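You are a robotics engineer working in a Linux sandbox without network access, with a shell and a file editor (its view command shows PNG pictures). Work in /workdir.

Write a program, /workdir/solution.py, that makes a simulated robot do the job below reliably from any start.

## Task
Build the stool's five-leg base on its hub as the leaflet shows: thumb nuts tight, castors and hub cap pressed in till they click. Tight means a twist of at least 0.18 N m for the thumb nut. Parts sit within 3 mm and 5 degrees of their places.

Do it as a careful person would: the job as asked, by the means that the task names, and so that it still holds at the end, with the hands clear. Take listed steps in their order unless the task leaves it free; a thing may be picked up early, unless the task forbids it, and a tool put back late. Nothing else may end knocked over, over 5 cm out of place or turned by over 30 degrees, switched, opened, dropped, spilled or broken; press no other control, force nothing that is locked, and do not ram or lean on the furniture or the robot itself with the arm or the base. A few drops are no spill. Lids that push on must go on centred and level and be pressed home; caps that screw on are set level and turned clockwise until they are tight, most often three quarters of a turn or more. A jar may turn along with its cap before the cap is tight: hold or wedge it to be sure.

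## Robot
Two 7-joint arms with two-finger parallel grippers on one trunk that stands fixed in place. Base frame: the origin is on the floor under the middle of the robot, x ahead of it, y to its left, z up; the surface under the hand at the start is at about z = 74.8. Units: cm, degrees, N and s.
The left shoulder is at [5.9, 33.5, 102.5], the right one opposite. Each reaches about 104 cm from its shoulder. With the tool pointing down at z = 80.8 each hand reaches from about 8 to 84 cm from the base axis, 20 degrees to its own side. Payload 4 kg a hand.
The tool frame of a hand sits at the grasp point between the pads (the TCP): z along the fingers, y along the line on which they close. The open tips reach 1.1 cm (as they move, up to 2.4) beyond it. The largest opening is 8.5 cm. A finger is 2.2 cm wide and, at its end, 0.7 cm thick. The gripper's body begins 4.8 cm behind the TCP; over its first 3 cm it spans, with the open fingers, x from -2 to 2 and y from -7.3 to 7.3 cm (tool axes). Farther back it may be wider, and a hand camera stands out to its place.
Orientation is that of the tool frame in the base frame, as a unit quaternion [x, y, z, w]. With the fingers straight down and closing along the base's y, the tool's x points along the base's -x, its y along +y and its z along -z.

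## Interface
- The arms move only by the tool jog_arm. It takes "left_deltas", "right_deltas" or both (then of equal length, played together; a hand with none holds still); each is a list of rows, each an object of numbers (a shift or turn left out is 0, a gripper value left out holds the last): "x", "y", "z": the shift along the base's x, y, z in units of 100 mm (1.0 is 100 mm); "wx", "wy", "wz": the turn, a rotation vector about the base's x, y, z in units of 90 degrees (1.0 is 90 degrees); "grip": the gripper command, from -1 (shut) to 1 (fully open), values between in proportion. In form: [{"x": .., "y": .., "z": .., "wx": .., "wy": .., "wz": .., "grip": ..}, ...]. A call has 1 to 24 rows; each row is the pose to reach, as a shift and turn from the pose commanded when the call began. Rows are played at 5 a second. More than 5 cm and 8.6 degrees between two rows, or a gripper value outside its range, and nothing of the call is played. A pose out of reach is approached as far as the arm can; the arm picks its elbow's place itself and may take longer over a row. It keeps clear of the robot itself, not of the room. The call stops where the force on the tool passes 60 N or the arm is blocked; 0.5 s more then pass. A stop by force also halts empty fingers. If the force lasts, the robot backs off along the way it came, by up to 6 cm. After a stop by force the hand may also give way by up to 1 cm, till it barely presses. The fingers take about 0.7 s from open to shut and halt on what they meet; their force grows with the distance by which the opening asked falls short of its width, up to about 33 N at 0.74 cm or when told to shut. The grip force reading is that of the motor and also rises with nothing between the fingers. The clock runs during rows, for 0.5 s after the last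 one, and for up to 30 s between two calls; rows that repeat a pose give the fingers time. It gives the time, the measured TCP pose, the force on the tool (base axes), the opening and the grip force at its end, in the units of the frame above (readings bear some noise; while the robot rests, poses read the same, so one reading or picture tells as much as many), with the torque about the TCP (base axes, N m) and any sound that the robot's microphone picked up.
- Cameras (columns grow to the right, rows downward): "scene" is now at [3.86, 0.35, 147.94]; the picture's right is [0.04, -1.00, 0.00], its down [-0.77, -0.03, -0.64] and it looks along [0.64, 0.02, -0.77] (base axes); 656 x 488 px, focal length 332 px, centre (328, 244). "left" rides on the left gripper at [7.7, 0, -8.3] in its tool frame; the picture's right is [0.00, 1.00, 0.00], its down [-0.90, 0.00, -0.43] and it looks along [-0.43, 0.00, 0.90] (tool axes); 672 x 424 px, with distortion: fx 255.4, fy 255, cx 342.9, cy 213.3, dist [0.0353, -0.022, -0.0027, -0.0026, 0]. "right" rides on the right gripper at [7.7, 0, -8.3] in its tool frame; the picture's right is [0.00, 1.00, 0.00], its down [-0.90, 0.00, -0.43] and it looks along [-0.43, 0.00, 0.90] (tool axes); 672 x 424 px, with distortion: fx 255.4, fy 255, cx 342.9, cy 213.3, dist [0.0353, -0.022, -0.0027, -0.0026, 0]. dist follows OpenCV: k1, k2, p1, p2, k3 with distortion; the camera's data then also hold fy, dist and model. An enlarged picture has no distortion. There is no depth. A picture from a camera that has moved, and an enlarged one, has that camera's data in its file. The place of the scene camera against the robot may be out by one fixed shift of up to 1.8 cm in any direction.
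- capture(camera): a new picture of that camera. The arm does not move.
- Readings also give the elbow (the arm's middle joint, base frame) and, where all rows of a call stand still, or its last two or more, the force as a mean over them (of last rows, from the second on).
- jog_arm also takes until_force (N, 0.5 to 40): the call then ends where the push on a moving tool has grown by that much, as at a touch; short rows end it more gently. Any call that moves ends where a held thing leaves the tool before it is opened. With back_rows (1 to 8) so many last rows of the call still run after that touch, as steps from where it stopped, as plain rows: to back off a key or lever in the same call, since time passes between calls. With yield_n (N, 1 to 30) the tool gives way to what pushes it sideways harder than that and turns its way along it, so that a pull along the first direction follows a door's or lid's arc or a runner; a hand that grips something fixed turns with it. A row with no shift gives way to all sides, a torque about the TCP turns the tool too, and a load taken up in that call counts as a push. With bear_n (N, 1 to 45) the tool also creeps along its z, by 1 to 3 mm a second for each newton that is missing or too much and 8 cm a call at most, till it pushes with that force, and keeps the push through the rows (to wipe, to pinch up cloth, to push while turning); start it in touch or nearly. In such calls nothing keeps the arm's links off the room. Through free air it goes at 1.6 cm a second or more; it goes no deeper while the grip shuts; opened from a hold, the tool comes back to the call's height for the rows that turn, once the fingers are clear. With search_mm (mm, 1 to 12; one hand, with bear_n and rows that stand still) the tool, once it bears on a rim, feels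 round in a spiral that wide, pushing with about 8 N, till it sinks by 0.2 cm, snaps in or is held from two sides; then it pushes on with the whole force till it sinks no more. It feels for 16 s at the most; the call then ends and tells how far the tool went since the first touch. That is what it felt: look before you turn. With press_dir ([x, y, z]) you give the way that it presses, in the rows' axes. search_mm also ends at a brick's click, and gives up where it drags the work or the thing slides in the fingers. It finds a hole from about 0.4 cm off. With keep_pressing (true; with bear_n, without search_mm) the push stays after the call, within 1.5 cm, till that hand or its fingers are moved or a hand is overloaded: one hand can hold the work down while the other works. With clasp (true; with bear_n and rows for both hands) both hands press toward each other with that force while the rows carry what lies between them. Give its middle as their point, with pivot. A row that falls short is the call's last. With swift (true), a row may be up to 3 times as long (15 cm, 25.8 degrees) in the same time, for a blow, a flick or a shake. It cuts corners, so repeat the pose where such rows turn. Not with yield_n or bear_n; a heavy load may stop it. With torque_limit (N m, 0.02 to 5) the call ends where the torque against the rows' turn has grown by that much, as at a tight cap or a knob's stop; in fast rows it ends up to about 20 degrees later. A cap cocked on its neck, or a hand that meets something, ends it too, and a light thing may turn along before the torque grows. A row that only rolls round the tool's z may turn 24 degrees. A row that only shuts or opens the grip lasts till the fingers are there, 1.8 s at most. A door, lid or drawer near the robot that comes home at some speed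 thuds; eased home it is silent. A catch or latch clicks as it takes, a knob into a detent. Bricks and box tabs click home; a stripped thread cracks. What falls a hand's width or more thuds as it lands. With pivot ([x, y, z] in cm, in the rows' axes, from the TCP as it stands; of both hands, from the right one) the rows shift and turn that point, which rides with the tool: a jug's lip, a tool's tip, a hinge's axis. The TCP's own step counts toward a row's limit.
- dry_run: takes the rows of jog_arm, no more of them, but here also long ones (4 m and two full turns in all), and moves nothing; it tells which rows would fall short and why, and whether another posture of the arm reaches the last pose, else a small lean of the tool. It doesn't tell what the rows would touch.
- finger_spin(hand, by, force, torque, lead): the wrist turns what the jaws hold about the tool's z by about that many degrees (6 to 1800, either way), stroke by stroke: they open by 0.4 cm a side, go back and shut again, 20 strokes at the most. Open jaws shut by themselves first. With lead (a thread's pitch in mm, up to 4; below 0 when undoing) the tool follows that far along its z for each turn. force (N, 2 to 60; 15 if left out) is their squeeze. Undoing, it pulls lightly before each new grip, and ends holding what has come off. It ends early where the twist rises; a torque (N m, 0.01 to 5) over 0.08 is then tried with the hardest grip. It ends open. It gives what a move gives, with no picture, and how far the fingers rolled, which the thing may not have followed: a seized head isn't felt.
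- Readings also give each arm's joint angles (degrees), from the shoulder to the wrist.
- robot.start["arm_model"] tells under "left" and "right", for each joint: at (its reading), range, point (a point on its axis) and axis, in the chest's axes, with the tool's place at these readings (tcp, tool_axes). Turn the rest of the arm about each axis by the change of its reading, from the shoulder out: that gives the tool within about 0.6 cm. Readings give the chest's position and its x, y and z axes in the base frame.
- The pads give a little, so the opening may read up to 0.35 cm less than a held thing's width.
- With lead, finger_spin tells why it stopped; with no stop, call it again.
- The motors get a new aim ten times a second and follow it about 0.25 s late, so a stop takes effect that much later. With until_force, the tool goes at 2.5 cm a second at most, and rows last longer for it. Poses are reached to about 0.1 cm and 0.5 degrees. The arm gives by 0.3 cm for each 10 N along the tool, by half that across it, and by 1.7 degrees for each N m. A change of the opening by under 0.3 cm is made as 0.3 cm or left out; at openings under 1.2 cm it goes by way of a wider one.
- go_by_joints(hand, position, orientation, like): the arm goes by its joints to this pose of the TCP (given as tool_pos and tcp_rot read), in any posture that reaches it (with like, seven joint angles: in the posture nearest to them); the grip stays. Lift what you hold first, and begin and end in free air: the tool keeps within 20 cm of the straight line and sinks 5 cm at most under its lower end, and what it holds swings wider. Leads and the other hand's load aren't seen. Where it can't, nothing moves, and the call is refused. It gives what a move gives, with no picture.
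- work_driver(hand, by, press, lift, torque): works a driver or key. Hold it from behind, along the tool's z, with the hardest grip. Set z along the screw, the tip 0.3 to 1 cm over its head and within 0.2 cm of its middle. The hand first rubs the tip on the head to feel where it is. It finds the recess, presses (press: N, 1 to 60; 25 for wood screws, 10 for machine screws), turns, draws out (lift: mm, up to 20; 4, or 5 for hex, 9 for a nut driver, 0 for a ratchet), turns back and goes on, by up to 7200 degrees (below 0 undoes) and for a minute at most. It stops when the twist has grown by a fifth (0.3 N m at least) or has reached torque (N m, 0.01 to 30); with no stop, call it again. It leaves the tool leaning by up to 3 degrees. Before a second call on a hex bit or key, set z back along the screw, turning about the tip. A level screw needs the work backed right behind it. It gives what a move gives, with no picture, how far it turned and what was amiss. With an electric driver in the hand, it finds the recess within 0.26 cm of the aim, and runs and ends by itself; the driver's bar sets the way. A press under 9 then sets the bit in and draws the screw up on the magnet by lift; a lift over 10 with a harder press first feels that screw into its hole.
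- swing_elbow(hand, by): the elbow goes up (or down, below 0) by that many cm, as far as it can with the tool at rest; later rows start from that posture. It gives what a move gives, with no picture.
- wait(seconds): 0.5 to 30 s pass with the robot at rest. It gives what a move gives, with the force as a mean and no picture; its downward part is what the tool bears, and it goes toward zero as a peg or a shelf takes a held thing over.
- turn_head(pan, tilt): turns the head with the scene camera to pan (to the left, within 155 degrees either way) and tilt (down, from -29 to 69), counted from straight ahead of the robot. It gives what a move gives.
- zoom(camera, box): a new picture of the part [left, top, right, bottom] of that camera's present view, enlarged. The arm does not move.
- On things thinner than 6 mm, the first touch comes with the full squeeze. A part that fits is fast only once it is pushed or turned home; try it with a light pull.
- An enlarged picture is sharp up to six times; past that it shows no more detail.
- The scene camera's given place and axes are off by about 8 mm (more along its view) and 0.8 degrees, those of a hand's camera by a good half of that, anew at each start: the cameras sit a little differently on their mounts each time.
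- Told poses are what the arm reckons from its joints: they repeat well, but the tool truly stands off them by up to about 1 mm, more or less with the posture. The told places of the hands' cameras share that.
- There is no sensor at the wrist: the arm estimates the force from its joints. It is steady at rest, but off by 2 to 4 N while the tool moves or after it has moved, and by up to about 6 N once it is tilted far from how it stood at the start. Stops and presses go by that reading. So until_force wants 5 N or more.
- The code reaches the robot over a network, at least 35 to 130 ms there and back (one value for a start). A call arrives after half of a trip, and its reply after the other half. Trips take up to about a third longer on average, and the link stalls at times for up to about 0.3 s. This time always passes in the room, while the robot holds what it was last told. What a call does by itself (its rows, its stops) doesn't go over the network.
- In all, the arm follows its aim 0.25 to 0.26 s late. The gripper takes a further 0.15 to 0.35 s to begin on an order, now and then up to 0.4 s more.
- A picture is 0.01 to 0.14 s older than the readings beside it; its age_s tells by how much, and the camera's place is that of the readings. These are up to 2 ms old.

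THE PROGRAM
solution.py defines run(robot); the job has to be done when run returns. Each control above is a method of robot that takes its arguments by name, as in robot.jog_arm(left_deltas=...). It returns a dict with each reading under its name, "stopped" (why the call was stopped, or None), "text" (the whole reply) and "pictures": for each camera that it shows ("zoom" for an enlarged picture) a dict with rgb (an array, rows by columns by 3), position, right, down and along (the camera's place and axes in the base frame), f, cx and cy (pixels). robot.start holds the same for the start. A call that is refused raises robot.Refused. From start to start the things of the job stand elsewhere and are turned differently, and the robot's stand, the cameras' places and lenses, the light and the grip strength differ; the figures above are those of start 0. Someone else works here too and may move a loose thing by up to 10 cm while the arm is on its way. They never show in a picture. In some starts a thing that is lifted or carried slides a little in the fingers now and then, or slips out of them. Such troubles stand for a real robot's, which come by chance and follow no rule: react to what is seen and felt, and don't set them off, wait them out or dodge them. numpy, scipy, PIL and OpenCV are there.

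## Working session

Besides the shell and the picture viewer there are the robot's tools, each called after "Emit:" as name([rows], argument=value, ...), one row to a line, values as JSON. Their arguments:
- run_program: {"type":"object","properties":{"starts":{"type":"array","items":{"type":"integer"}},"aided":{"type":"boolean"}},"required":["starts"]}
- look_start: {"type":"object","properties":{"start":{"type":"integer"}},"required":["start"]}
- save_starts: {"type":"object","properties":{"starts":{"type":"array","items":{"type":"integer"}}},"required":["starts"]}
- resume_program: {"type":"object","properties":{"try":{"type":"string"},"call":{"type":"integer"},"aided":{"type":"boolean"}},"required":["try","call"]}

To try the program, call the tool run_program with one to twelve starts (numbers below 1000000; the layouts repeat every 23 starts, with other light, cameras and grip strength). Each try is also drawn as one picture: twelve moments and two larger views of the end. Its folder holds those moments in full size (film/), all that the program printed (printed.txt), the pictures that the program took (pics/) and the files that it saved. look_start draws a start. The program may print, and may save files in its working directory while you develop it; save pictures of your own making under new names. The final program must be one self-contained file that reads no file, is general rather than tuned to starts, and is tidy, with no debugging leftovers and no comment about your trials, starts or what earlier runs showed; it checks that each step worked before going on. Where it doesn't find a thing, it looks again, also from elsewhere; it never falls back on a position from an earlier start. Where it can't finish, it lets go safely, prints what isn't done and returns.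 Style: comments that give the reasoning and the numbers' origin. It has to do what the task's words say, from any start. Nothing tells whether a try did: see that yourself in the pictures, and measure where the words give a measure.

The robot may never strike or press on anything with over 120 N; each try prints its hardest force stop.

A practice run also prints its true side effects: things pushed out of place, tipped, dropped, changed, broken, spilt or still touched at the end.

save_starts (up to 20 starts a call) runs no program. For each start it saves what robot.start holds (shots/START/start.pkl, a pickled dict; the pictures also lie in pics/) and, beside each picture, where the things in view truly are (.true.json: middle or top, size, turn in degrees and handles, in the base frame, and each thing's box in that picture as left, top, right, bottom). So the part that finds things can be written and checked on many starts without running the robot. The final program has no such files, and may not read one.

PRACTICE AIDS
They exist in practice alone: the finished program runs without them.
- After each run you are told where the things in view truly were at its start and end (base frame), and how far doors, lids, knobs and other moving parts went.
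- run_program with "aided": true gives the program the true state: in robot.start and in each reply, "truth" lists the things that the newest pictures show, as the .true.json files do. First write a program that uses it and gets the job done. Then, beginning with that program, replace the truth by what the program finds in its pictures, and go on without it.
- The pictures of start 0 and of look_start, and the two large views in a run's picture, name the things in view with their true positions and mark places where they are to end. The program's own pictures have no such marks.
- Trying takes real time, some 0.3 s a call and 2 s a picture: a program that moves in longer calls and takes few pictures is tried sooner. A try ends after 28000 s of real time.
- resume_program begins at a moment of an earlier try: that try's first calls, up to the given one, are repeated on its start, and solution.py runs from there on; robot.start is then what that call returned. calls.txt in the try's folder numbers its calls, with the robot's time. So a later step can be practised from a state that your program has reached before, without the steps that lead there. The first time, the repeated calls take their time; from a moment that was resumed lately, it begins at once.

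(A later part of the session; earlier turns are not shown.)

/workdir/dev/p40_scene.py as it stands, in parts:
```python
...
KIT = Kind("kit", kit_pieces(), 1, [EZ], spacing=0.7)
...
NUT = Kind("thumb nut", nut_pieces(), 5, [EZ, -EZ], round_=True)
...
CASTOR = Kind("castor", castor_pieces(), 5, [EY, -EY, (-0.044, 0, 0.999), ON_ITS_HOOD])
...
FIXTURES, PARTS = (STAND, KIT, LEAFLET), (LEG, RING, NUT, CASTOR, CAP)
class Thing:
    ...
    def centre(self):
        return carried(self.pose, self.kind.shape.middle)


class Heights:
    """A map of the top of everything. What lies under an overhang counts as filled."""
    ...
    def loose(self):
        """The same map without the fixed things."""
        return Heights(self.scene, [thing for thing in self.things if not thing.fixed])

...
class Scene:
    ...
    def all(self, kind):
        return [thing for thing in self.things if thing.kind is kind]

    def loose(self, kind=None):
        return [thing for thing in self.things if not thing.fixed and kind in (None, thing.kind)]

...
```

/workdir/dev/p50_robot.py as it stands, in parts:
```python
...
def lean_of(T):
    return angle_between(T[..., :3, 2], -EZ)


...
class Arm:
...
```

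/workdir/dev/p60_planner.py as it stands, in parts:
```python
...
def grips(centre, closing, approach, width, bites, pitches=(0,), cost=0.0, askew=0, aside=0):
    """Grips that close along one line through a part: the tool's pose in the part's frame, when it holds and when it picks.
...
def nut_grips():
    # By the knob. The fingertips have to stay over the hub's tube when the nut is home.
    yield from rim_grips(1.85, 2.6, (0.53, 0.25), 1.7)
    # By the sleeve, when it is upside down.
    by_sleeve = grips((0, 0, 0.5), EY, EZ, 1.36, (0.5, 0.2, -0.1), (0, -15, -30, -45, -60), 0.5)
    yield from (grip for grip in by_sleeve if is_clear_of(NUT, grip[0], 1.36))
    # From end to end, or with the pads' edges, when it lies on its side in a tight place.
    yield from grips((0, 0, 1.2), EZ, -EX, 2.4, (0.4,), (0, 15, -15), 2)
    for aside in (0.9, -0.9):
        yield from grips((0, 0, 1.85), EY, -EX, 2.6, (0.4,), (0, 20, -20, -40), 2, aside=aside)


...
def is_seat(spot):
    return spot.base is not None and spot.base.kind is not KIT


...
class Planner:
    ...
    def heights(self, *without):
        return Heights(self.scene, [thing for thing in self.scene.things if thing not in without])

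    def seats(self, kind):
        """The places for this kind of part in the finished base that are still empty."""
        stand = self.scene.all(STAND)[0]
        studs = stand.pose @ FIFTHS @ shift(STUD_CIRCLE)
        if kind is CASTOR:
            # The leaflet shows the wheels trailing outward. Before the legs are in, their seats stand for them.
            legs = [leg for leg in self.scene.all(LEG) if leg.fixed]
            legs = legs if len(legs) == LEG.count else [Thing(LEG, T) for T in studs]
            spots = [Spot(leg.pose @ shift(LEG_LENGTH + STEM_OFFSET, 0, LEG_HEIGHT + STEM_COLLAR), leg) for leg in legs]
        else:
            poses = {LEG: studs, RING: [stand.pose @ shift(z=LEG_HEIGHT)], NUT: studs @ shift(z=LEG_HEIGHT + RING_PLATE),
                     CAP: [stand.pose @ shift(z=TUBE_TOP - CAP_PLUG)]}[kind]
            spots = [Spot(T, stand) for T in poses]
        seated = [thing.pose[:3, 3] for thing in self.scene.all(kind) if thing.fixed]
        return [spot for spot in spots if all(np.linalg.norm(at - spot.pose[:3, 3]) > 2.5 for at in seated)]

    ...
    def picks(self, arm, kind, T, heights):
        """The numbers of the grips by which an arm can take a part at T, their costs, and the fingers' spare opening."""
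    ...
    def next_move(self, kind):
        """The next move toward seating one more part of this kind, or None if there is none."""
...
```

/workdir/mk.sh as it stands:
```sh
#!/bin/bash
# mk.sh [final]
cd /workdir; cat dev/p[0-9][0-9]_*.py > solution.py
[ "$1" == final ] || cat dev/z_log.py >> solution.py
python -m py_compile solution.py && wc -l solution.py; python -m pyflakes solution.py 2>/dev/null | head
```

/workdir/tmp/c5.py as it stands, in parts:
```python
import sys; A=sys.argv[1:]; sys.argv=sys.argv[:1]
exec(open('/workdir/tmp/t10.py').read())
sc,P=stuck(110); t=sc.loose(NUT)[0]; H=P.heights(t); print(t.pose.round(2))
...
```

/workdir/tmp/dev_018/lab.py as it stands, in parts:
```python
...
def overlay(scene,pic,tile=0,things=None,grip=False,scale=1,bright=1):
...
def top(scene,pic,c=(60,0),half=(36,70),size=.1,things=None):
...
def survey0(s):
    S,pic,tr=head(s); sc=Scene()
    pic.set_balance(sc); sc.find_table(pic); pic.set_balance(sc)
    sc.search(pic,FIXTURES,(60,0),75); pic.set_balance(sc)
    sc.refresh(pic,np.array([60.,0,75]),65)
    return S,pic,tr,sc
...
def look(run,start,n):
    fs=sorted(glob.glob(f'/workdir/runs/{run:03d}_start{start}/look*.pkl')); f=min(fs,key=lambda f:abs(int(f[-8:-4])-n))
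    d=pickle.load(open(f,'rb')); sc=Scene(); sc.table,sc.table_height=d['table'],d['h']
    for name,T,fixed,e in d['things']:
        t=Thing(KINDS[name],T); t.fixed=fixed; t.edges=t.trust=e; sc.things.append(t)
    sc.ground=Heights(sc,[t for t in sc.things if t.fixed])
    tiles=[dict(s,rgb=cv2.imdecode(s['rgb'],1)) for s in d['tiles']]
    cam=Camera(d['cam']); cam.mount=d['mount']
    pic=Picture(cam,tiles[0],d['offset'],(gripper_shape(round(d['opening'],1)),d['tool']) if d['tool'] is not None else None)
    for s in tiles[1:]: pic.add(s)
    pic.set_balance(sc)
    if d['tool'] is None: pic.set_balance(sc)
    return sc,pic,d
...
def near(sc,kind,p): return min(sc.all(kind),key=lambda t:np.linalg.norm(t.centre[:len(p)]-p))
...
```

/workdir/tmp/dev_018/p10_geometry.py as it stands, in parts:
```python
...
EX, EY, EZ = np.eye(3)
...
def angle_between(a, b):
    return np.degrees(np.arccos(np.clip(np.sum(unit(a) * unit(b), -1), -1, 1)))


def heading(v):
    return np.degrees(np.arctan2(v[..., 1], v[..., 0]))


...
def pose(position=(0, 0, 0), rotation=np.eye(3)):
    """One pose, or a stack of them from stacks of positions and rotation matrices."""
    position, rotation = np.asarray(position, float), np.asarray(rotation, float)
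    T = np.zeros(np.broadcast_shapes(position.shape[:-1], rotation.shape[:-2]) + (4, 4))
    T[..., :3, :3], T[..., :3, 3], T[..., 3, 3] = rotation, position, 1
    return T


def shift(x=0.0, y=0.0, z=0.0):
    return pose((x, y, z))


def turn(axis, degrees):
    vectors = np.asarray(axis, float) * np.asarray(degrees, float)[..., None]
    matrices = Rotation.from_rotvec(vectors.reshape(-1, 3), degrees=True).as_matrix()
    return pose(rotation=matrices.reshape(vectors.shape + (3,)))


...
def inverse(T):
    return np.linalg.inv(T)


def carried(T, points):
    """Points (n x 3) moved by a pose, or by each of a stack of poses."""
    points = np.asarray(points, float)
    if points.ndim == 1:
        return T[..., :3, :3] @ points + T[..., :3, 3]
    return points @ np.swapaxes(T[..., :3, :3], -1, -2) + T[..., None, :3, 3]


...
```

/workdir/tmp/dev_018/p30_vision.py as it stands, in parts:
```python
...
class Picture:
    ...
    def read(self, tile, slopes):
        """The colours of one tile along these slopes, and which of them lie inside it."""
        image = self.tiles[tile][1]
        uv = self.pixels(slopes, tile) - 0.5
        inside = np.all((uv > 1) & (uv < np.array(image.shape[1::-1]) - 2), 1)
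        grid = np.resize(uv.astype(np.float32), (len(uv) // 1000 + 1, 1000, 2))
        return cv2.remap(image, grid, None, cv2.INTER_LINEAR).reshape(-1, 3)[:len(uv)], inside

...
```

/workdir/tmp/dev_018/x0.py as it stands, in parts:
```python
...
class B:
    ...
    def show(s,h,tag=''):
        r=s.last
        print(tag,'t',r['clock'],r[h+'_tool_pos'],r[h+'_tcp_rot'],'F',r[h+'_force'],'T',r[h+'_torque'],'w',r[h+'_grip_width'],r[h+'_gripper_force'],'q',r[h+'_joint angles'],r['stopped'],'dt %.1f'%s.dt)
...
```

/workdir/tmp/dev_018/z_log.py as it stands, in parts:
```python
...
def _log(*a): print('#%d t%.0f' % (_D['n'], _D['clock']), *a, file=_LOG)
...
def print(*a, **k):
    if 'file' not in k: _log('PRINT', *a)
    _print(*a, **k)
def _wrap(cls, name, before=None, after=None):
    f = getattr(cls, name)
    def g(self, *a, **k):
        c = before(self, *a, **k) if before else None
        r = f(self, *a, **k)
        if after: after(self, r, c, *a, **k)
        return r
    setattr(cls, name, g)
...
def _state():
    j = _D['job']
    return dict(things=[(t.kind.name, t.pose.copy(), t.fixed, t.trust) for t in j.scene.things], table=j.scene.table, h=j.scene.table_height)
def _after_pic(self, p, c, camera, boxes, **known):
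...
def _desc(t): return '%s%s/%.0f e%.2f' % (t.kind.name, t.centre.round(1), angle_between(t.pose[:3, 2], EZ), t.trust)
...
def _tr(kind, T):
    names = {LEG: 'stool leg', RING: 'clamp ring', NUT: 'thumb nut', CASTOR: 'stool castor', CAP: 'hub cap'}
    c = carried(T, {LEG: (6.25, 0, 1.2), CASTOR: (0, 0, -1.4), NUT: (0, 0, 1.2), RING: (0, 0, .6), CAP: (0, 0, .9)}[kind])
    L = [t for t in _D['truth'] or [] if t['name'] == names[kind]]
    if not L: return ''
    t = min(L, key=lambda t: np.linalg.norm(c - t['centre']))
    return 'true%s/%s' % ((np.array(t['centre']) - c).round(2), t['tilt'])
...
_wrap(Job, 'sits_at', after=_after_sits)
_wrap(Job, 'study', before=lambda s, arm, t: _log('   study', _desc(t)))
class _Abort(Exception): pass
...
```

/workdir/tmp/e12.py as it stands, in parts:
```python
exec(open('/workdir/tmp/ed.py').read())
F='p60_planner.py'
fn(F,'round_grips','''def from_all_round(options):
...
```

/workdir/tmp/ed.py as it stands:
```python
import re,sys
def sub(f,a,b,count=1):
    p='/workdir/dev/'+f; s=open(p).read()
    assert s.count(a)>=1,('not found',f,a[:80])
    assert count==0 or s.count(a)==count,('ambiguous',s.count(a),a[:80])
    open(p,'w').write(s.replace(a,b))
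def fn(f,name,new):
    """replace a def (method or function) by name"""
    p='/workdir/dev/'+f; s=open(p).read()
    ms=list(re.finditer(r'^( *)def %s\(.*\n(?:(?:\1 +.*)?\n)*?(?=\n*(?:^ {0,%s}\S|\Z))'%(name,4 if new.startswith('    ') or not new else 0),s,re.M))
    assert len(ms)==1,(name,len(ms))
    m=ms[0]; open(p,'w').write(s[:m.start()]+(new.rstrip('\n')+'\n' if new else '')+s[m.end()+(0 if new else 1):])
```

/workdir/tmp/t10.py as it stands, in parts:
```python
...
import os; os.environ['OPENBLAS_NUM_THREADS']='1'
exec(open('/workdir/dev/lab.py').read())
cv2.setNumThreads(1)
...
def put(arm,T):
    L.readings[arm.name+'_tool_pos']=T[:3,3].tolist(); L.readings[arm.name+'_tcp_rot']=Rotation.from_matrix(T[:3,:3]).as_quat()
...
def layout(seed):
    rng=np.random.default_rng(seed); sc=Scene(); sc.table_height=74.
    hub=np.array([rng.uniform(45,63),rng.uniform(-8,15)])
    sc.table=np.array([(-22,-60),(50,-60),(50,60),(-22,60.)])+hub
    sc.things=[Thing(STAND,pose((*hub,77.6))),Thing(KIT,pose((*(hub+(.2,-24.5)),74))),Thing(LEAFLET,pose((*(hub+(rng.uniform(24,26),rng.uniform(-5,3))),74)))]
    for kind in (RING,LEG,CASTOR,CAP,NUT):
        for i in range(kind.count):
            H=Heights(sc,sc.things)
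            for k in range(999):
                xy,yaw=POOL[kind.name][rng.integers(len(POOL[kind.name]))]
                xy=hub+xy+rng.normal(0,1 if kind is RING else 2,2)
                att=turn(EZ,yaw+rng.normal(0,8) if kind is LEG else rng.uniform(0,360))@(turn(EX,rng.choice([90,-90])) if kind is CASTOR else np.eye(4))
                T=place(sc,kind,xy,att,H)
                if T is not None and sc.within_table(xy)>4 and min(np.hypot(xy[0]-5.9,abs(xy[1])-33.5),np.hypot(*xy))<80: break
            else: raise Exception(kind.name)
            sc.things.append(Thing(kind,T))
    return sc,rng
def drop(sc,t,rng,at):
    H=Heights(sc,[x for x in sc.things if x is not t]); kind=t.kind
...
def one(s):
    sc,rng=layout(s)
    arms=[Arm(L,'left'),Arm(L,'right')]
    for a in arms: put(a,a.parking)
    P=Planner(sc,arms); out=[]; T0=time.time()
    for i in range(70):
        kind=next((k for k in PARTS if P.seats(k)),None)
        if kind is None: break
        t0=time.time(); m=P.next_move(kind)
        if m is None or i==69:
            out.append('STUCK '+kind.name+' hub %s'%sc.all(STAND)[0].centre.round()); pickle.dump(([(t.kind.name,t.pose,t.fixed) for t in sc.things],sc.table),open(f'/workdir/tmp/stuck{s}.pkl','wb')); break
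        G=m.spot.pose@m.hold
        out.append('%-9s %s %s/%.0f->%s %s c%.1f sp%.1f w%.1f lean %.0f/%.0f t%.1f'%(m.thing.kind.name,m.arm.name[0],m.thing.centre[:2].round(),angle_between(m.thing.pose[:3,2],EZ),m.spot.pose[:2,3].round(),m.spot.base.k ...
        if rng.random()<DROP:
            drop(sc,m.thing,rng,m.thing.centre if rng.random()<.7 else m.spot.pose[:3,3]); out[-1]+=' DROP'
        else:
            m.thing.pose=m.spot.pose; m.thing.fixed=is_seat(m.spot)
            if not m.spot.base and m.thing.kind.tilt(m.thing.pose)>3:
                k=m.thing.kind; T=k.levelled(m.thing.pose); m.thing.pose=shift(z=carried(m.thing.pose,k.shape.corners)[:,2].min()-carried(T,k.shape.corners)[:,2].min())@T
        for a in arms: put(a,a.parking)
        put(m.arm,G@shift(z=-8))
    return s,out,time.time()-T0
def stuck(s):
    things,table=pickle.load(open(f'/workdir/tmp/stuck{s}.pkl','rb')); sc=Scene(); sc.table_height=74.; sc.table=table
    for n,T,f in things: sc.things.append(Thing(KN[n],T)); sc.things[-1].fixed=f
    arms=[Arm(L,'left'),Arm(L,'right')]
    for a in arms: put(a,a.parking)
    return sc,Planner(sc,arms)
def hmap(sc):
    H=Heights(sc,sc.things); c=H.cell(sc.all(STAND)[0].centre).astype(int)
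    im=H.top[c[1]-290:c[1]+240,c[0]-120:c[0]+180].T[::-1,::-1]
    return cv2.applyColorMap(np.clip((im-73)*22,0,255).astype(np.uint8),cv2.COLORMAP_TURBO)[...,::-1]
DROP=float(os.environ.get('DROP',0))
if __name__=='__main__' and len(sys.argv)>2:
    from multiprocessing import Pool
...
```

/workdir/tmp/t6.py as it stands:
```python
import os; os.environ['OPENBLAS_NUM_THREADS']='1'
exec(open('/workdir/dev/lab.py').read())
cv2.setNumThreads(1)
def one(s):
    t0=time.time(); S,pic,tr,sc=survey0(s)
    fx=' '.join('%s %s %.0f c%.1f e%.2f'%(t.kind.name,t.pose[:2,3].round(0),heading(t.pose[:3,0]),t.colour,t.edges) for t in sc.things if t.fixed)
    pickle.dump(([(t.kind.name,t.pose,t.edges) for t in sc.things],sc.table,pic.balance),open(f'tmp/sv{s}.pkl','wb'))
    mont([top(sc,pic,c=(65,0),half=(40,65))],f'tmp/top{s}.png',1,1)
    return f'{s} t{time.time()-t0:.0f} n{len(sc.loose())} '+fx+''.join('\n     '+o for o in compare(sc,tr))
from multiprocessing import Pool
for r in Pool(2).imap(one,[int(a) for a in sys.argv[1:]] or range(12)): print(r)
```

```bash
cd /workdir; python - <<'E'
import re
def sub(p,a,b):
    s=open(p).read(); assert a in s,(p,a); open(p,'w').write(s.replace(a,b))
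sub('dev/lab.py',"sc=Scene()\n","sc=Scene(0)\n")
sub('dev/lab.py',"sc=Scene(); sc.table,","sc=Scene(d.get('bearing',-36 if int(start)%23==17 else 0)); sc.table,")
sub('dev/z_log.py',"h=j.scene.table_height)","h=j.scene.table_height, bearing=j.scene.bearing)")
sub('dev/z_log.py',"_wrap(Job, 'study',","_wrap(Scene, 'cross_check', after=lambda s, r, c, pics, t: _log('   cross', len(pics), _desc(s.things[-1]), s.things[-1].pose[2, :3], _tr(t.kind, s.things[-1].pose)))\n_wrap(Job, 'review', before=lambda s: _log('review'))\n_wrap(Job, 'study',")
p='tmp/t10.py'
sub(p,"rng=np.random.default_rng(seed); sc=Scene(); sc.table_height=74.","rng=np.random.default_rng(seed); sc=Scene(0); sc.table_height=74.")
sub(p,"    sc.table=np.array([(-22","    if ROT: hub=np.array([rng.uniform(64,70),rng.uniform(-5,5)])\n    sc.table=np.array([(-22")
sub(p,"min(np.hypot(xy[0]-5.9,abs(xy[1])-33.5),np.hypot(*xy))<80: break","(lambda xy:min(np.hypot(xy[0]-5.9,abs(xy[1])-33.5),np.hypot(*xy)))(turn(EZ,ROT)[:2,:2]@xy)<(86 if ROT else 80): break")
sub(p,"    return sc,rng\n","    if ROT:\n        R=turn(EZ,ROT); sc.bearing=.8*ROT; sc.table=sc.table@R[:2,:2].T\n        for t in sc.things: t.pose=R@t.pose\n    return sc,rng\n")
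sub(p,"arms=[Arm(L,'left'),Arm(L,'right')]","arms=[Arm(L,'left',sc.bearing),Arm(L,'right',sc.bearing)]")
sub(p,"sc=Scene(); sc.table_height=74.; sc.table=table","sc=Scene(.8*ROT); sc.table_height=74.; sc.table=table")
sub(p,"DROP=float(","ROT=float(os.environ.get('ROT',0))\nDROP=float(")
sub(p,"m.thing.pose=m.spot.pose; m.thing.fixed=is_seat(m.spot)\n","m.thing.pose=m.spot.pose; m.thing.fixed=is_seat(m.spot)\n            if m.thing.fixed: P.visited.clear()\n            else: P.visited.append(m.thing.centre)\n")
sub(p,"H.top[c[1]-290:c[1]+240,c[0]-120:c[0]+180]","H.top[max(0,c[1]-290):c[1]+240,max(0,c[0]-120):c[0]+180]")
E
cat > tmp/t12.py <<'E'
# plan on from a recorded state: t12.py run start look
exec(open('/workdir/tmp/t10.py').read().split("if __name__")[0])
def play(sc,n=40,verbose=True):
    arms=[Arm(L,'left',sc.bearing),Arm(L,'right',sc.bearing)]
    for a in arms: put(a,a.parking)
    P=Planner(sc,arms); out=[]
    for i in range(n):
        kind=next((k for k in PARTS if P.seats(k)),None)
        if kind is None: break
        t0=time.time(); m=P.next_move(kind)
        if m is None: out.append('STUCK '+kind.name); break
        G=m.spot.pose@m.hold
        if not is_seat(m.spot) or m.cost>4: out.append('%-9s %s %s/%.0f->%s %s c%.1f sp%.1f w%.1f lean %.0f/%.0f t%.1f'%(m.thing.kind.name,m.arm.name[0],m.thing.centre[:2].round(),angle_between(m.thing.pose[:3,2],EZ),m.spot.pose[:2,3].round(),m.spot.base.kind.name if m.spot.base else '-',m.cost,m.spare,m.width,lean_of(m.pick),lean_of(G),time.time()-t0))
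        m.thing.pose=m.spot.pose; m.thing.fixed=is_seat(m.spot)
        if m.thing.fixed: P.visited.clear()
        else: P.visited.append(m.thing.centre)
        for a in arms: put(a,a.parking)
        put(m.arm,G@shift(z=-8))
    return i,out
if __name__=='__main__':
  for a in sys.argv[1:]:
    r,s,n=map(int,a.split(',')); sc,pic,d=look(r,s,n); i,out=play(sc); print(a,i,'moves'); print('\n'.join('    '+o for o in out))
E
./mk.sh; python tmp/t12.py 18,13,66 18,13,446 18,12,597 18,17,636 18,19,986
```

```text
2223 solution.py
18,13,66 26 moves
    thumb nut l [ 27. -26.]/0->[48. 26.] - c2.4 sp2.0 w2.6 lean 0/0 t3.8
    castor    l [ 28. -21.]/72->[ 27. -28.] kit c5.7 sp2.0 w4.3 lean 8/64 t2.8
    castor    l [ 53. -34.]/90->[ 58. -30.] kit c6.5 sp2.0 w4.6 lean 30/60 t2.6
    thumb nut r [ 47. -33.]/0->[ 45. -37.] - c11.7 sp0.6 w2.6 lean 50/50 t1.9
    castor    r [ 46. -14.]/90->[ 47. -29.] kit c5.9 sp2.0 w4.3 lean 30/64 t0.3
    castor    r [ 36. -24.]/90->[ 65. -36.] - c7.5 sp2.0 w4.3 lean 0/0 t6.8
    castor    r [ 65. -34.]/90->[ 55. -30.] kit c3.6 sp2.0 w4.8 lean 45/45 t4.2
    castor    r [62.  2.]/90->[ 60. -18.] - c7.6 sp2.0 w4.3 lean 0/0 t3.4
    castor    r [ 60. -17.]/90->[ 58. -30.] kit c4.5 sp2.0 w4.8 lean 45/45 t1.0
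18,13,446 12 moves
    castor    l [ 47. -29.]/3->[ 26. -28.] kit c2.7 sp2.0 w4.4 lean 18/15 t3.7
    thumb nut r [ 47. -33.]/0->[53. 16.] - c9.1 sp0.6 w2.6 lean 45/45 t2.2
    castor    r [62.  2.]/90->[ 25. -30.] kit c7.7 sp1.3 w4.3 lean 30/64 t4.0
    castor    l [ 36. -24.]/90->[61.  7.] - c7.8 sp2.0 w4.3 lean 0/0 t4.3
    castor    l [60.  6.]/90->[ 58. -30.] kit c5.2 sp2.0 w4.8 lean 45/45 t0.7
18,12,597 17 moves
    castor    l [ 58. -24.]/168->[49. 18.] - c17.9 sp0.6 w4.4 lean 33/11 t2.0
    leg       r [69. 33.]/0->[ 52. -10.] hub c9.9 sp1.3 w2.5 lean 37/30 t0.1
    castor    l [50. 18.]/124->[46. 22.] - c12.3 sp2.0 w4.3 lean 61/30 t2.9
    castor    r [45. 24.]/90->[ 35. -29.] kit c5.3 sp2.0 w4.8 lean 45/45 t1.0
    hub cap   r [ 77. -31.]/0->[48. 16.] - c1.9 sp2.0 w4.7 lean 15/15 t2.7
18,17,636 12 moves
    castor    r [ 53. -70.]/90->[ 51. -83.] - c7.0 sp2.0 w4.8 lean 0/0 t2.7
    castor    r [ 50. -85.]/90->[ 47. -74.] kit c4.9 sp2.0 w4.8 lean 30/60 t2.3
    castor    r [ 55. -65.]/68->[ 56. -68.] - c8.1 sp2.0 w4.3 lean 13/30 t1.6
    castor    r [ 55. -70.]/90->[ 48. -76.] kit c4.8 sp2.0 w4.3 lean 30/64 t0.8
    hub cap   r [ 40. -89.]/15->[ 38. -85.] - c0.6 sp2.0 w4.7 lean 2/15 t1.9
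18,19,986 5 moves
    castor    r [51. -4.]/86->[ 66. -22.] - c14.1 sp0.8 w4.3 lean 49/30 t1.8
    castor    l [ 67. -22.]/90->[ 51. -10.] kit c6.5 sp2.0 w4.8 lean 45/45 t0.9
    hub cap   r [ 82. -28.]/0->[ 47. -17.] - c2.0 sp2.0 w4.7 lean 15/15 t2.0
```

```bash
cd /workdir; cat > tmp/a.py <<'E'
exec(open('/workdir/tmp/t10.py').read().split("if __name__")[0])
sc,pic,d=look(18,13,446)
nut=near(sc,NUT,(47,-33)); kit=sc.all(KIT)[0]
print(carried(inverse(kit.pose),nut.centre),nut.trust,heading(kit.pose[:3,0]))
ims=[overlay(sc,pic,0,things=[nut,kit])]
sc,pic,d=look(18,13,120); nut=near(sc,NUT,(47,-33)); print(carried(inverse(kit.pose),nut.centre),nut.trust)
ims.append(overlay(sc,pic,0,things=[nut,kit]))
show(ims,2,width=672)
E
python tmp/a.py
```

```text
[ 5.53 -2.7   2.  ] 0.7622036070438036 -0.22486729354180385
[ 5.51 -2.72  2.  ] 0.7616195007216207
```

View /workdir/tmp/a.png

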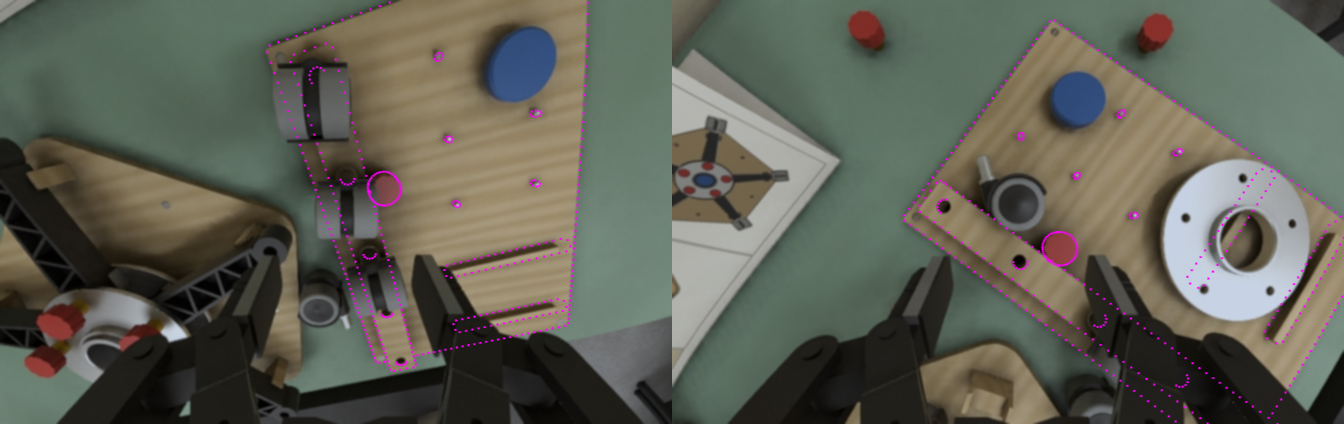

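```bash
cd /workdir; cat > tmp/e.py <<'E'
exec(open('/workdir/tmp/ed.py').read())
F='p60_planner.py'
sub(F,'''    # By the sleeve, when it is upside down.
''','''    # With the pads a little aside, when it stands against something.
    yield from grips((0, 0, 1.85), EY, -EZ, 2.6, (0.53,), (0, 15, -15), 1.5, aside=0.55)
    # By the sleeve, when it is upside down.
''')
sub(F,'''        if kind is CASTOR:
            # It is pressed in by its wheels''','''        if kind is NUT:
            seating[np.linalg.norm(family.holds[index, :2, 3], axis=1) > 0.01] = np.inf
        if kind is CASTOR:
            # It is pressed in by its wheels''')
E
python tmp/e.py; ./mk.sh; python tmp/t12.py 18,13,446; (time python tmp/t10.py 11 0 8) 2>&1 | grep -v "^$\|user\|sys"; ROT=45 python tmp/t10.py 11 0 4;  ROT=-45 python tmp/t10.py 11 4 8
```

```text
2227 solution.py
18,13,446 11 moves
    thumb nut r [ 47. -33.]/0->[ 55. -19.] - c10.8 sp0.6 w2.6 lean 15/15 t3.8
    castor    r [62.  2.]/90->[ 55. -29.] kit c7.4 sp1.3 w4.3 lean 30/64 t3.4
    castor    r [ 36. -24.]/90->[ 65. -36.] - c7.5 sp2.0 w4.3 lean 0/0 t3.1
    castor    r [ 65. -34.]/90->[ 58. -30.] kit c4.3 sp2.0 w4.8 lean 45/45 t0.9
0 27 moves 25s
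1 25 moves 17s
2 25 moves 26s
3 24 moves 15s
4 27 moves 24s
5 27 moves 32s
    castor    r [75. -1.]/90->[ 54. -14.] kit c12.2 sp0.6 w4.3 lean 30/64 t0.9
6 23 moves 17s
7 26 moves 22s
real	1m39.060s
0 26 moves 21s
1 17 moves 21s
    STUCK thumb nut hub [44. 50. 78.]
2 18 moves 19s
    STUCK thumb nut hub [53. 47. 78.]
3 26 moves 19s
4 24 moves 11s
5 26 moves 18s
6 24 moves 17s
7 26 moves 21s
```

```bash
cd /workdir; cat > tmp/a.py <<'E'
import os; os.environ['ROT']='45'
exec(open('/workdir/tmp/t10.py').read().split("if __name__")[0])
for s in (1,2):
    sc,P=stuck(s)
    for t in sc.loose(NUT):
        print(s,t.centre.round(1),[round(np.linalg.norm((t.centre-a.shoulder)[:2])) for a in P.arms],[len(P.picks(a,NUT,t.pose,P.heights(t))[0]) for a in P.arms],[len(P.picks(a,NUT,t.pose,Heights(sc,[]))[0]) for a in P.arms])
E
python tmp/a.py; python tmp/t6.py 0 3 7 | cut -c1-170
```

```text
1 [83.6 55.3 75.2] [81, 118] [0, 0] [72, 0]
2 [86.  48.8 75.2] [82, 115] [0, 0] [79, 0]
0 t10 n17 hub [51.  4.] 0 c2.8 e0.51 kit [ 52. -21.] 0 c2.3 e0.62 leaflet [78.  4.] 0 c0.7 e0.50
3 t10 n17 kit [ 53. -20.] -1 c2.5 e0.57 hub [52.  5.] -2 c2.6 e0.35 leaflet [80.  4.] -1 c0.8 e0.59
     thumb nut@[69.2, -30.2, 76.0] d[ 0.8 -0.3 -0.8] tilt 0/0 dy 0 c3.0 e0.89
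     thumb nut@[68.4, -39.5, 76.0] d[ 0.7 -0.5 -0.8] tilt 0/0 dy 0 c2.9 e0.91
7 t10 n17 kit [62. -9.] -0 c2.3 e0.71 hub [61. 15.] 0 c2.7 e0.49 leaflet [84. 25.] -5 c0.9 e0.72
```

Emit:
run_program(starts=[21,22,35,36,40,42,37,41,23], aided=true)

```text
start 21: the program ran to its end; ended at 2595 s after 1003 calls; force stops 0; side effects: none; picture: runs/021_start21/film.png
truly, at the start (base frame, cm): stool leg middle [38.0, 32.8, 75.2], turned 90.0 degrees; stool leg middle [46.3, 33.3, 75.2], turned -80.0 degrees; stool leg middle [53.8, 41.1, 75.2], turned -95.0 degrees; stool leg middle [68.4, 26.2, 75.2], turned 76.0 degrees; stool leg middle [75.8, 26.2, 75.2], turned -91.0 degrees; clamp ring middle [46.5, -28.3, 76.2], turned -76.0 degrees; thumb nut middle [38.6, -11.3, 75.2], turned 120.0 degrees; stool castor middle [47.3, -1.0, 77.4], turned -153.0 degrees; thumb nut middle [59.7, -45.8, 75.2], turned 110.0 degrees; stool castor middle [65.4, -28.5, 77.0], turned 92.0 degrees; thumb nut middle [80.7, -24.8, 75.2], turned 151.0 degrees; stool castor middle [40.4, 9.1, 77.4], turned -163.0 degrees; thumb nut middle [78.7, -5.5, 75.2], turned 34.0 degrees; stool castor middle [67.1, 3.6, 77.4], turned 151.0 degrees; thumb nut middle [44.3, -14.3, 75.2], turned -90.0 degrees; stool castor middle [79.7, -31.2, 76.2], turned 94.0 degrees
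truly, at the end (base frame, cm): stool leg middle [58.6, -6.5, 78.8], turned -72.0 degrees; stool leg middle [45.7, -2.2, 78.8], turned -144.0 degrees; stool leg middle [45.8, 11.2, 78.8], turned 144.0 degrees; stool leg middle [58.6, 15.5, 78.8], turned 72.0 degrees; stool leg middle [66.5, 4.6, 78.8], turned 0.0 degrees; clamp ring middle [55.0, 4.6, 80.6], turned 126.0 degrees; thumb nut middle [56.6, -0.4, 81.6], turned 141.0 degrees; stool castor middle [61.0, -14.2, 81.4], turned -73.0 degrees; thumb nut middle [56.6, 9.5, 81.6], turned -22.0 degrees; stool castor middle [61.1, 23.1, 81.4], turned 72.0 degrees; thumb nut middle [50.8, 7.6, 81.6], turned -118.0 degrees; stool castor middle [39.2, 16.0, 81.4], turned 143.0 degrees; thumb nut middle [60.2, 4.5, 81.6], turned 175.0 degrees; stool castor middle [39.1, -6.9, 81.4], turned -145.0 degrees; thumb nut middle [50.8, 1.5, 81.6], turned -109.0 degrees; stool castor middle [74.6, 4.6, 81.4], turned 0.0 degrees
a part slipped out of the fingers
a part slipped out of the fingers
The base is built.

start 22: the program ran to its end; ended at 2380 s after 906 calls; force stops 0; side effects: none; picture: runs/021_start22/film.png
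truly, at the start (base frame, cm): stool leg middle [39.6, 38.2, 75.2], turned -95.0 degrees; stool leg middle [46.8, 28.5, 75.2], turned -89.0 degrees; stool leg middle [80.8, 37.6, 75.2], turned -70.0 degrees; stool leg middle [64.3, 34.3, 75.2], turned -98.0 degrees; stool leg middle [73.0, 18.4, 75.2], turned -93.0 degrees; clamp ring middle [51.2, -31.6, 76.1], turned -86.0 degrees; thumb nut middle [76.7, -1.5, 75.2], turned -48.0 degrees; stool castor middle [36.2, -0.2, 76.4], turned 75.0 degrees; thumb nut middle [83.8, -23.8, 75.2], turned 105.0 degrees; stool castor middle [43.2, -14.6, 76.2], turned 121.0 degrees; thumb nut middle [55.8, -45.8, 75.2], turned -177.0 degrees; stool castor middle [61.4, 12.8, 77.4], turned -44.0 degrees; thumb nut middle [61.9, -24.6, 76.0], turned 137.0 degrees; stool castor middle [63.3, -13.8, 76.2], turned 96.0 degrees; thumb nut middle [82.6, -37.0, 75.2], turned -177.0 degrees; stool castor middle [64.6, 1.3, 77.4], turned 127.0 degrees
truly, at the end (base frame, cm): stool leg middle [45.8, -2.2, 78.8], turned -144.0 degrees; stool leg middle [58.6, 15.5, 78.8], turned 72.0 degrees; stool leg middle [58.6, -6.4, 78.8], turned -72.0 degrees; stool leg middle [45.7, 11.2, 78.8], turned 144.0 degrees; stool leg middle [66.5, 4.6, 78.8], turned 0.0 degrees; clamp ring middle [55.0, 4.6, 80.6], turned 54.0 degrees; thumb nut middle [56.6, 9.5, 81.6], turned -54.0 degrees; stool castor middle [74.6, 4.5, 81.4], turned 0.0 degrees; thumb nut middle [60.2, 4.5, 81.6], turned 60.0 degrees; stool castor middle [39.2, -7.0, 81.4], turned -144.0 degrees; thumb nut middle [50.8, 1.5, 81.6], turned -74.0 degrees; stool castor middle [61.1, -14.2, 81.4], turned -72.0 degrees; thumb nut middle [56.6, -0.4, 81.6], turned -68.0 degrees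; stool castor middle [39.2, 16.0, 81.4], turned 144.0 degrees; thumb nut middle [50.8, 7.6, 81.6], turned -89.0 degrees; stool castor middle [61.1, 23.2, 81.4], turned 72.0 degrees
a part slipped out of the fingers
The base is built.

start 35: the program ran to its end; ended at 2369 s after 884 calls; force stops 0; side effects: none; picture: runs/021_start35/film.png
truly, at the start (base frame, cm): stool leg middle [34.6, 38.4, 75.2], turned 90.0 degrees; stool leg middle [41.6, 27.0, 75.2], turned 79.0 degrees; stool leg middle [48.0, 30.1, 75.2], turned 90.0 degrees; stool leg middle [55.7, 25.0, 75.2], turned -95.0 degrees; stool leg middle [68.6, 33.0, 75.2], turned -176.0 degrees; clamp ring middle [41.3, -39.7, 76.2], turned -73.0 degrees; thumb nut middle [65.7, -19.5, 75.2], turned -46.0 degrees; stool castor middle [49.8, -17.8, 77.4], turned -14.0 degrees; thumb nut middle [74.4, -41.7, 75.2], turned -32.0 degrees; stool castor middle [41.8, -10.5, 77.4], turned -155.0 degrees; thumb nut middle [60.2, -22.7, 75.3], turned -134.0 degrees; stool castor middle [58.6, -5.6, 77.4], turned 148.0 degrees; thumb nut middle [36.1, -22.6, 75.2], turned 89.0 degrees; stool castor middle [56.6, -31.7, 78.1], turned 59.0 degrees; thumb nut middle [48.8, -26.0, 75.2], turned -39.0 degrees; stool castor middle [68.7, -11.3, 76.4], turned -115.0 degrees
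truly, at the end (base frame, cm): stool leg middle [61.5, -5.5, 78.8], turned 0.0 degrees; stool leg middle [53.6, 5.4, 78.8], turned 72.0 degrees; stool leg middle [40.7, -12.3, 78.8], turned -144.0 degrees; stool leg middle [40.8, 1.2, 78.8], turned 144.0 degrees; stool leg middle [53.6, -16.4, 78.8], turned -72.0 degrees; clamp ring middle [50.0, -5.5, 80.6], turned -18.0 degrees; thumb nut middle [51.6, -10.4, 81.6], turned 164.0 degrees; stool castor middle [69.6, -5.5, 81.4], turned 1.0 degrees; thumb nut middle [51.6, -0.5, 81.6], turned -30.0 degrees; stool castor middle [34.2, 6.0, 81.4], turned 144.0 degrees; thumb nut middle [55.2, -5.5, 81.6], turned -16.0 degrees; stool castor middle [34.2, -17.0, 81.4], turned -143.0 degrees; thumb nut middle [45.8, -2.4, 81.6], turned 5.0 degrees; stool castor middle [56.1, 13.1, 81.4], turned 72.0 degrees; thumb nut middle [45.8, -8.5, 81.6], turned 23.0 degrees; stool castor middle [56.1, -24.1, 81.4], turned -72.0 degrees
the castor doesn't go in; it goes back to be taken anew
The base is built.

start 36: the program ran to its end; ended at 2299 s after 879 calls; force stops 0; side effects: none; picture: runs/021_start36/film.png
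truly, at the start (base frame, cm): stool leg middle [31.8, 37.7, 75.2], turned 102.0 degrees; stool leg middle [32.0, 18.8, 75.2], turned -89.0 degrees; stool leg middle [39.7, 20.3, 75.2], turned -85.0 degrees; stool leg middle [60.0, 28.6, 75.2], turned -167.0 degrees; stool leg middle [54.5, 13.2, 75.2], turned 160.0 degrees; clamp ring middle [34.9, -42.2, 76.2], turned -75.0 degrees; thumb nut middle [56.7, -12.4, 75.2], turned 170.0 degrees; stool castor middle [52.9, -34.3, 77.0], turned -128.0 degrees; thumb nut middle [27.3, -25.9, 75.2], turned -6.0 degrees; stool castor middle [46.2, -14.2, 77.4], turned 81.0 degrees; thumb nut middle [46.9, -32.8, 76.0], turned -36.0 degrees; stool castor middle [27.6, -20.8, 76.5], turned -162.0 degrees; thumb nut middle [72.0, -38.6, 75.2], turned -73.0 degrees; stool castor middle [35.8, -23.9, 76.2], turned 89.0 degrees; thumb nut middle [50.9, -53.5, 75.2], turned 99.0 degrees; stool castor middle [62.0, 2.4, 76.2], turned 56.0 degrees
truly, at the end (base frame, cm): stool leg middle [43.6, -16.5, 78.8], turned -72.0 degrees; stool leg middle [30.7, 1.2, 78.8], turned 144.0 degrees; stool leg middle [51.5, -5.5, 78.8], turned 0.0 degrees; stool leg middle [30.8, -12.3, 78.8], turned -144.0 degrees; stool leg middle [43.6, 5.4, 78.8], turned 72.0 degrees; clamp ring middle [40.0, -5.5, 80.6], turned -18.0 degrees; thumb nut middle [35.8, -2.4, 81.6], turned 40.0 degrees; stool castor middle [24.2, -17.1, 81.4], turned -144.0 degrees; thumb nut middle [41.6, -10.4, 81.6], turned -28.0 degrees; stool castor middle [46.1, -24.2, 81.4], turned -73.0 degrees; thumb nut middle [35.8, -8.5, 81.6], turned -144.0 degrees; stool castor middle [24.2, 6.0, 81.4], turned 144.0 degrees; thumb nut middle [41.6, -0.5, 81.6], turned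 -105.0 degrees; stool castor middle [59.6, -5.5, 81.4], turned 0.0 degrees; thumb nut middle [45.2, -5.5, 81.6], turned 43.0 degrees; stool castor middle [46.1, 13.1, 81.4], turned 72.0 degrees
a part slipped out of the fingers
a part slipped out of the fingers
a part slipped out of the fingers
The base is built.

start 40: the program ran to its end; ended at 2149 s after 796 calls; force stops 0; side effects: none; picture: runs/021_start40/film.png
truly, at the start (base frame, cm): stool leg middle [58.1, -25.7, 75.2], turned -44.0 degrees; stool leg middle [92.6, -28.2, 75.2], turned 34.0 degrees; stool leg middle [68.0, -18.8, 75.2], turned -106.0 degrees; stool leg middle [89.6, -17.5, 75.2], turned 39.0 degrees; stool leg middle [83.1, -36.7, 75.2], turned 142.0 degrees; clamp ring middle [25.2, -66.3, 76.0], turned -130.0 degrees; thumb nut middle [38.2, -70.6, 76.0], turned -25.0 degrees; stool castor middle [34.3, -56.3, 76.8], turned 159.0 degrees; stool castor middle [41.8, -45.4, 77.4], turned 102.0 degrees; thumb nut middle [27.8, -48.7, 75.2], turned 55.0 degrees; stool castor middle [45.2, -80.4, 77.0], turned 158.0 degrees; thumb nut middle [60.7, -69.3, 75.2], turned 165.0 degrees; stool castor middle [55.0, -64.7, 76.6], turned 137.0 degrees; thumb nut middle [25.6, -94.4, 75.2], turned -143.0 degrees; stool castor middle [52.6, -70.3, 76.2], turned 21.0 degrees; hub cap middle [39.9, -88.5, 75.4], turned -130.0 degrees
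truly, at the end (base frame, cm): stool leg middle [50.9, -34.9, 78.8], turned 99.0 degrees; stool leg middle [62.9, -41.2, 78.8], turned 27.0 degrees; stool leg middle [41.4, -44.6, 78.8], turned 171.0 degrees; stool leg middle [60.8, -54.5, 78.8], turned -45.0 degrees; stool leg middle [47.5, -56.6, 78.8], turned -117.0 degrees; clamp ring middle [52.7, -46.3, 80.6], turned 9.0 degrees; thumb nut middle [50.3, -51.0, 81.6], turned -22.0 degrees; stool castor middle [49.7, -26.9, 81.4], turned 99.0 degrees; thumb nut middle [47.5, -45.5, 81.6], turned 55.0 degrees; stool castor middle [43.8, -63.9, 81.4], turned -117.0 degrees; thumb nut middle [57.3, -44.0, 81.6], turned 12.0 degrees; stool castor middle [33.4, -43.3, 81.4], turned 170.0 degrees; thumb nut middle [56.3, -50.0, 81.6], turned 69.0 degrees; stool castor middle [66.5, -60.2, 81.4], turned -45.0 degrees; thumb nut middle [51.9, -41.2, 81.6], turned -65.0 degrees; stool castor middle [70.2, -37.5, 81.4], turned 27.0 degrees
The base is built.

start 42: the program ran to its end; ended at 2479 s after 959 calls; force stops 0; side effects: none; picture: runs/021_start42/film.png
truly, at the start (base frame, cm): stool leg middle [42.5, 39.3, 75.2], turned -87.0 degrees; stool leg middle [49.7, 49.6, 75.2], turned -90.0 degrees; stool leg middle [54.9, 47.3, 75.2], turned -92.0 degrees; stool leg middle [62.4, 42.0, 75.2], turned -77.0 degrees; stool leg middle [73.2, 43.7, 75.2], turned -116.0 degrees; clamp ring middle [46.4, -20.5, 76.2], turned -66.0 degrees; thumb nut middle [46.3, -1.3, 75.2], turned 16.0 degrees; stool castor middle [47.5, 8.1, 77.4], turned 66.0 degrees; thumb nut middle [61.4, -35.1, 75.2], turned 75.0 degrees; stool castor middle [82.3, -18.0, 76.2], turned 68.0 degrees; thumb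 nut middle [66.1, -1.8, 75.2], turned 130.0 degrees; stool castor middle [44.7, 20.1, 77.4], turned 73.0 degrees; thumb nut middle [62.8, -13.6, 76.0], turned 143.0 degrees; stool castor middle [64.0, 9.2, 77.4], turned 56.0 degrees; thumb nut middle [78.0, 4.5, 75.2], turned -104.0 degrees; stool castor middle [51.4, -4.5, 76.5], turned 102.0 degrees
truly, at the end (base frame, cm): stool leg middle [45.7, 21.2, 78.8], turned 144.0 degrees; stool leg middle [66.5, 14.5, 78.8], turned 0.0 degrees; stool leg middle [58.5, 3.6, 78.8], turned -72.0 degrees; stool leg middle [45.8, 7.7, 78.8], turned -144.0 degrees; stool leg middle [58.5, 25.3, 78.8], turned 72.0 degrees; clamp ring middle [55.0, 14.5, 80.6], turned -18.0 degrees; thumb nut middle [50.8, 11.4, 81.6], turned 16.0 degrees; stool castor middle [39.2, 2.9, 81.4], turned -144.0 degrees; thumb nut middle [60.2, 14.5, 81.6], turned 92.0 degrees; stool castor middle [61.0, -4.1, 81.4], turned -72.0 degrees; thumb nut middle [56.6, 9.6, 81.6], turned 125.0 degrees; stool castor middle [39.1, 25.9, 81.4], turned 145.0 degrees; thumb nut middle [50.8, 17.6, 81.6], turned -176.0 degrees; stool castor middle [61.0, 33.0, 81.4], turned 72.0 degrees; thumb nut middle [56.6, 19.4, 81.6], turned 99.0 degrees; stool castor middle [74.6, 14.5, 81.4], turned 0.0 degrees
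The base is built.

start 37: the program ran to its end; ended at 2433 s after 891 calls; force stops 0; side effects: none; picture: runs/021_start37/film.png
truly, at the start (base frame, cm): stool leg middle [37.1, 43.9, 75.2], turned -94.0 degrees; stool leg middle [43.8, 43.2, 75.2], turned -93.0 degrees; stool leg middle [49.7, 42.3, 75.2], turned -92.0 degrees; stool leg middle [64.5, 45.3, 75.2], turned -106.0 degrees; stool leg middle [52.0, 30.7, 75.2], turned -177.0 degrees; clamp ring middle [41.0, -24.8, 76.2], turned -65.0 degrees; thumb nut middle [76.5, -26.1, 75.2], turned 38.0 degrees; stool castor middle [34.7, -9.6, 76.5], turned -62.0 degrees; thumb nut middle [62.0, -3.5, 75.2], turned 104.0 degrees; stool castor middle [53.7, -0.7, 77.4], turned -150.0 degrees; thumb nut middle [69.0, -6.2, 75.2], turned 17.0 degrees; stool castor middle [58.2, -40.3, 76.2], turned 38.0 degrees; thumb nut middle [58.1, -9.7, 75.1], turned -154.0 degrees; stool castor middle [66.8, 19.8, 76.8], turned 141.0 degrees; thumb nut middle [68.5, 0.3, 75.2], turned -67.0 degrees; stool castor middle [63.5, -19.8, 77.0], turned 122.0 degrees
truly, at the end (base frame, cm): stool leg middle [40.7, 2.7, 78.8], turned -144.0 degrees; stool leg middle [53.6, 20.4, 78.8], turned 72.0 degrees; stool leg middle [40.7, 16.3, 78.8], turned 144.0 degrees; stool leg middle [61.5, 9.5, 78.8], turned 0.0 degrees; stool leg middle [53.6, -1.5, 78.8], turned -72.0 degrees; clamp ring middle [50.0, 9.5, 80.6], turned -18.0 degrees; thumb nut middle [55.2, 9.5, 81.6], turned -116.0 degrees; stool castor middle [56.1, 28.1, 81.4], turned 72.0 degrees; thumb nut middle [51.6, 4.6, 81.6], turned 146.0 degrees; stool castor middle [34.2, -2.1, 81.4], turned -144.0 degrees; thumb nut middle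 [45.8, 12.6, 81.6], turned 33.0 degrees; stool castor middle [56.1, -9.2, 81.4], turned -72.0 degrees; thumb nut middle [45.8, 6.4, 81.6], turned -59.0 degrees; stool castor middle [69.6, 9.5, 81.4], turned 1.0 degrees; thumb nut middle [51.6, 14.4, 81.6], turned 168.0 degrees; stool castor middle [34.1, 21.1, 81.4], turned 144.0 degrees
the left arm fell short of a pose
The base is built.

start 41: the program ran to its end; ended at 2202 s after 854 calls; force stops 0; side effects: none; picture: runs/021_start41/film.png
truly, at the start (base frame, cm): stool leg middle [70.0, 38.8, 75.2], turned 93.0 degrees; stool leg middle [33.4, 37.7, 75.2], turned 117.0 degrees; stool leg middle [43.8, 31.5, 75.2], turned -97.0 degrees; stool leg middle [56.4, 15.0, 75.2], turned -61.0 degrees; stool leg middle [56.1, 33.6, 75.2], turned -155.0 degrees; clamp ring middle [44.5, -33.5, 76.1], turned -92.0 degrees; thumb nut middle [70.8, -40.7, 75.2], turned -159.0 degrees; stool castor middle [35.4, -19.9, 76.5], turned 47.0 degrees; thumb nut middle [62.4, -14.3, 75.2], turned 83.0 degrees; stool castor middle [72.3, -29.9, 76.2], turned -48.0 degrees; thumb nut middle [27.0, -15.1, 75.2], turned 59.0 degrees; stool castor middle [62.3, -8.6, 76.5], turned -166.0 degrees; thumb nut middle [59.9, -19.0, 75.2], turned -69.0 degrees; stool castor middle [37.1, -8.0, 77.4], turned -54.0 degrees; thumb nut middle [54.9, -18.4, 75.2], turned -170.0 degrees; stool castor middle [61.0, -29.9, 77.0], turned 46.0 degrees
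truly, at the end (base frame, cm): stool leg middle [48.5, 10.4, 78.8], turned 72.0 degrees; stool leg middle [56.4, -0.5, 78.8], turned 0.0 degrees; stool leg middle [35.7, 6.3, 78.8], turned 144.0 degrees; stool leg middle [48.5, -11.5, 78.8], turned -72.0 degrees; stool leg middle [35.7, -7.3, 78.8], turned -144.0 degrees; clamp ring middle [45.0, -0.5, 80.6], turned -90.0 degrees; thumb nut middle [40.8, -3.5, 81.6], turned -66.0 degrees; stool castor middle [51.0, -19.2, 81.4], turned -72.0 degrees; thumb nut middle [46.6, -5.4, 81.6], turned 123.0 degrees; stool castor middle [29.1, -12.1, 81.4], turned -144.0 degrees; thumb nut middle [46.6, 4.5, 81.6], turned -132.0 degrees; stool castor middle [51.0, 18.1, 81.4], turned 71.0 degrees; thumb nut middle [50.2, -0.5, 81.6], turned -118.0 degrees; stool castor middle [29.2, 11.1, 81.4], turned 143.0 degrees; thumb nut middle [40.8, 2.6, 81.6], turned 119.0 degrees; stool castor middle [64.5, -0.5, 81.4], turned 0.0 degrees
a part slipped out of the fingers
a part slipped out of the fingers
The base is built.

start 23: the program ran to its end; ended at 2263 s after 816 calls; force stops 0; side effects: none; picture: runs/021_start23/film.png
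truly, at the start (base frame, cm): stool leg middle [46.6, 23.7, 75.2], turned 179.0 degrees; stool leg middle [35.5, 41.8, 75.2], turned -84.0 degrees; stool leg middle [48.9, 37.2, 75.2], turned -82.0 degrees; stool leg middle [56.8, 41.2, 75.2], turned -83.0 degrees; stool leg middle [74.1, 36.5, 75.2], turned 31.0 degrees; clamp ring middle [41.1, -34.4, 76.2], turned -70.0 degrees; thumb nut middle [70.1, -2.0, 75.2], turned 72.0 degrees; stool castor middle [62.6, -10.0, 76.2], turned 124.0 degrees; thumb nut middle [54.3, -30.2, 76.0], turned 26.0 degrees; stool castor middle [48.6, -15.0, 76.4], turned 178.0 degrees; thumb nut middle [56.9, -35.8, 76.0], turned -86.0 degrees; stool castor middle [56.6, 11.8, 77.4], turned -139.0 degrees; thumb nut middle [80.5, -31.5, 75.2], turned 94.0 degrees; stool castor middle [56.6, -19.3, 78.1], turned -90.0 degrees; thumb nut middle [60.1, -43.9, 75.1], turned -52.0 degrees; stool castor middle [72.7, -22.9, 76.2], turned 70.0 degrees
truly, at the end (base frame, cm): stool leg middle [40.7, -2.3, 78.8], turned -144.0 degrees; stool leg middle [53.5, -6.4, 78.8], turned -72.0 degrees; stool leg middle [40.7, 11.3, 78.8], turned 144.0 degrees; stool leg middle [53.6, 15.4, 78.8], turned 72.0 degrees; stool leg middle [61.4, 4.5, 78.8], turned 0.0 degrees; clamp ring middle [50.1, 4.5, 80.6], turned -18.0 degrees; thumb nut middle [51.6, 9.5, 81.6], turned 167.0 degrees; stool castor middle [69.5, 4.5, 81.4], turned 0.0 degrees; thumb nut middle [51.6, -0.4, 81.6], turned 27.0 degrees; stool castor middle [34.2, 16.1, 81.4], turned 144.0 degrees; thumb nut middle [45.8, 1.5, 81.6], turned 0.0 degrees; stool castor middle [34.2, -7.0, 81.4], turned -144.0 degrees; thumb nut middle [55.2, 4.5, 81.6], turned -73.0 degrees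; stool castor middle [56.0, -14.1, 81.4], turned -72.0 degrees; thumb nut middle [45.8, 7.6, 81.6], turned 166.0 degrees; stool castor middle [56.1, 23.1, 81.4], turned 71.0 degrees
The base is built.
```

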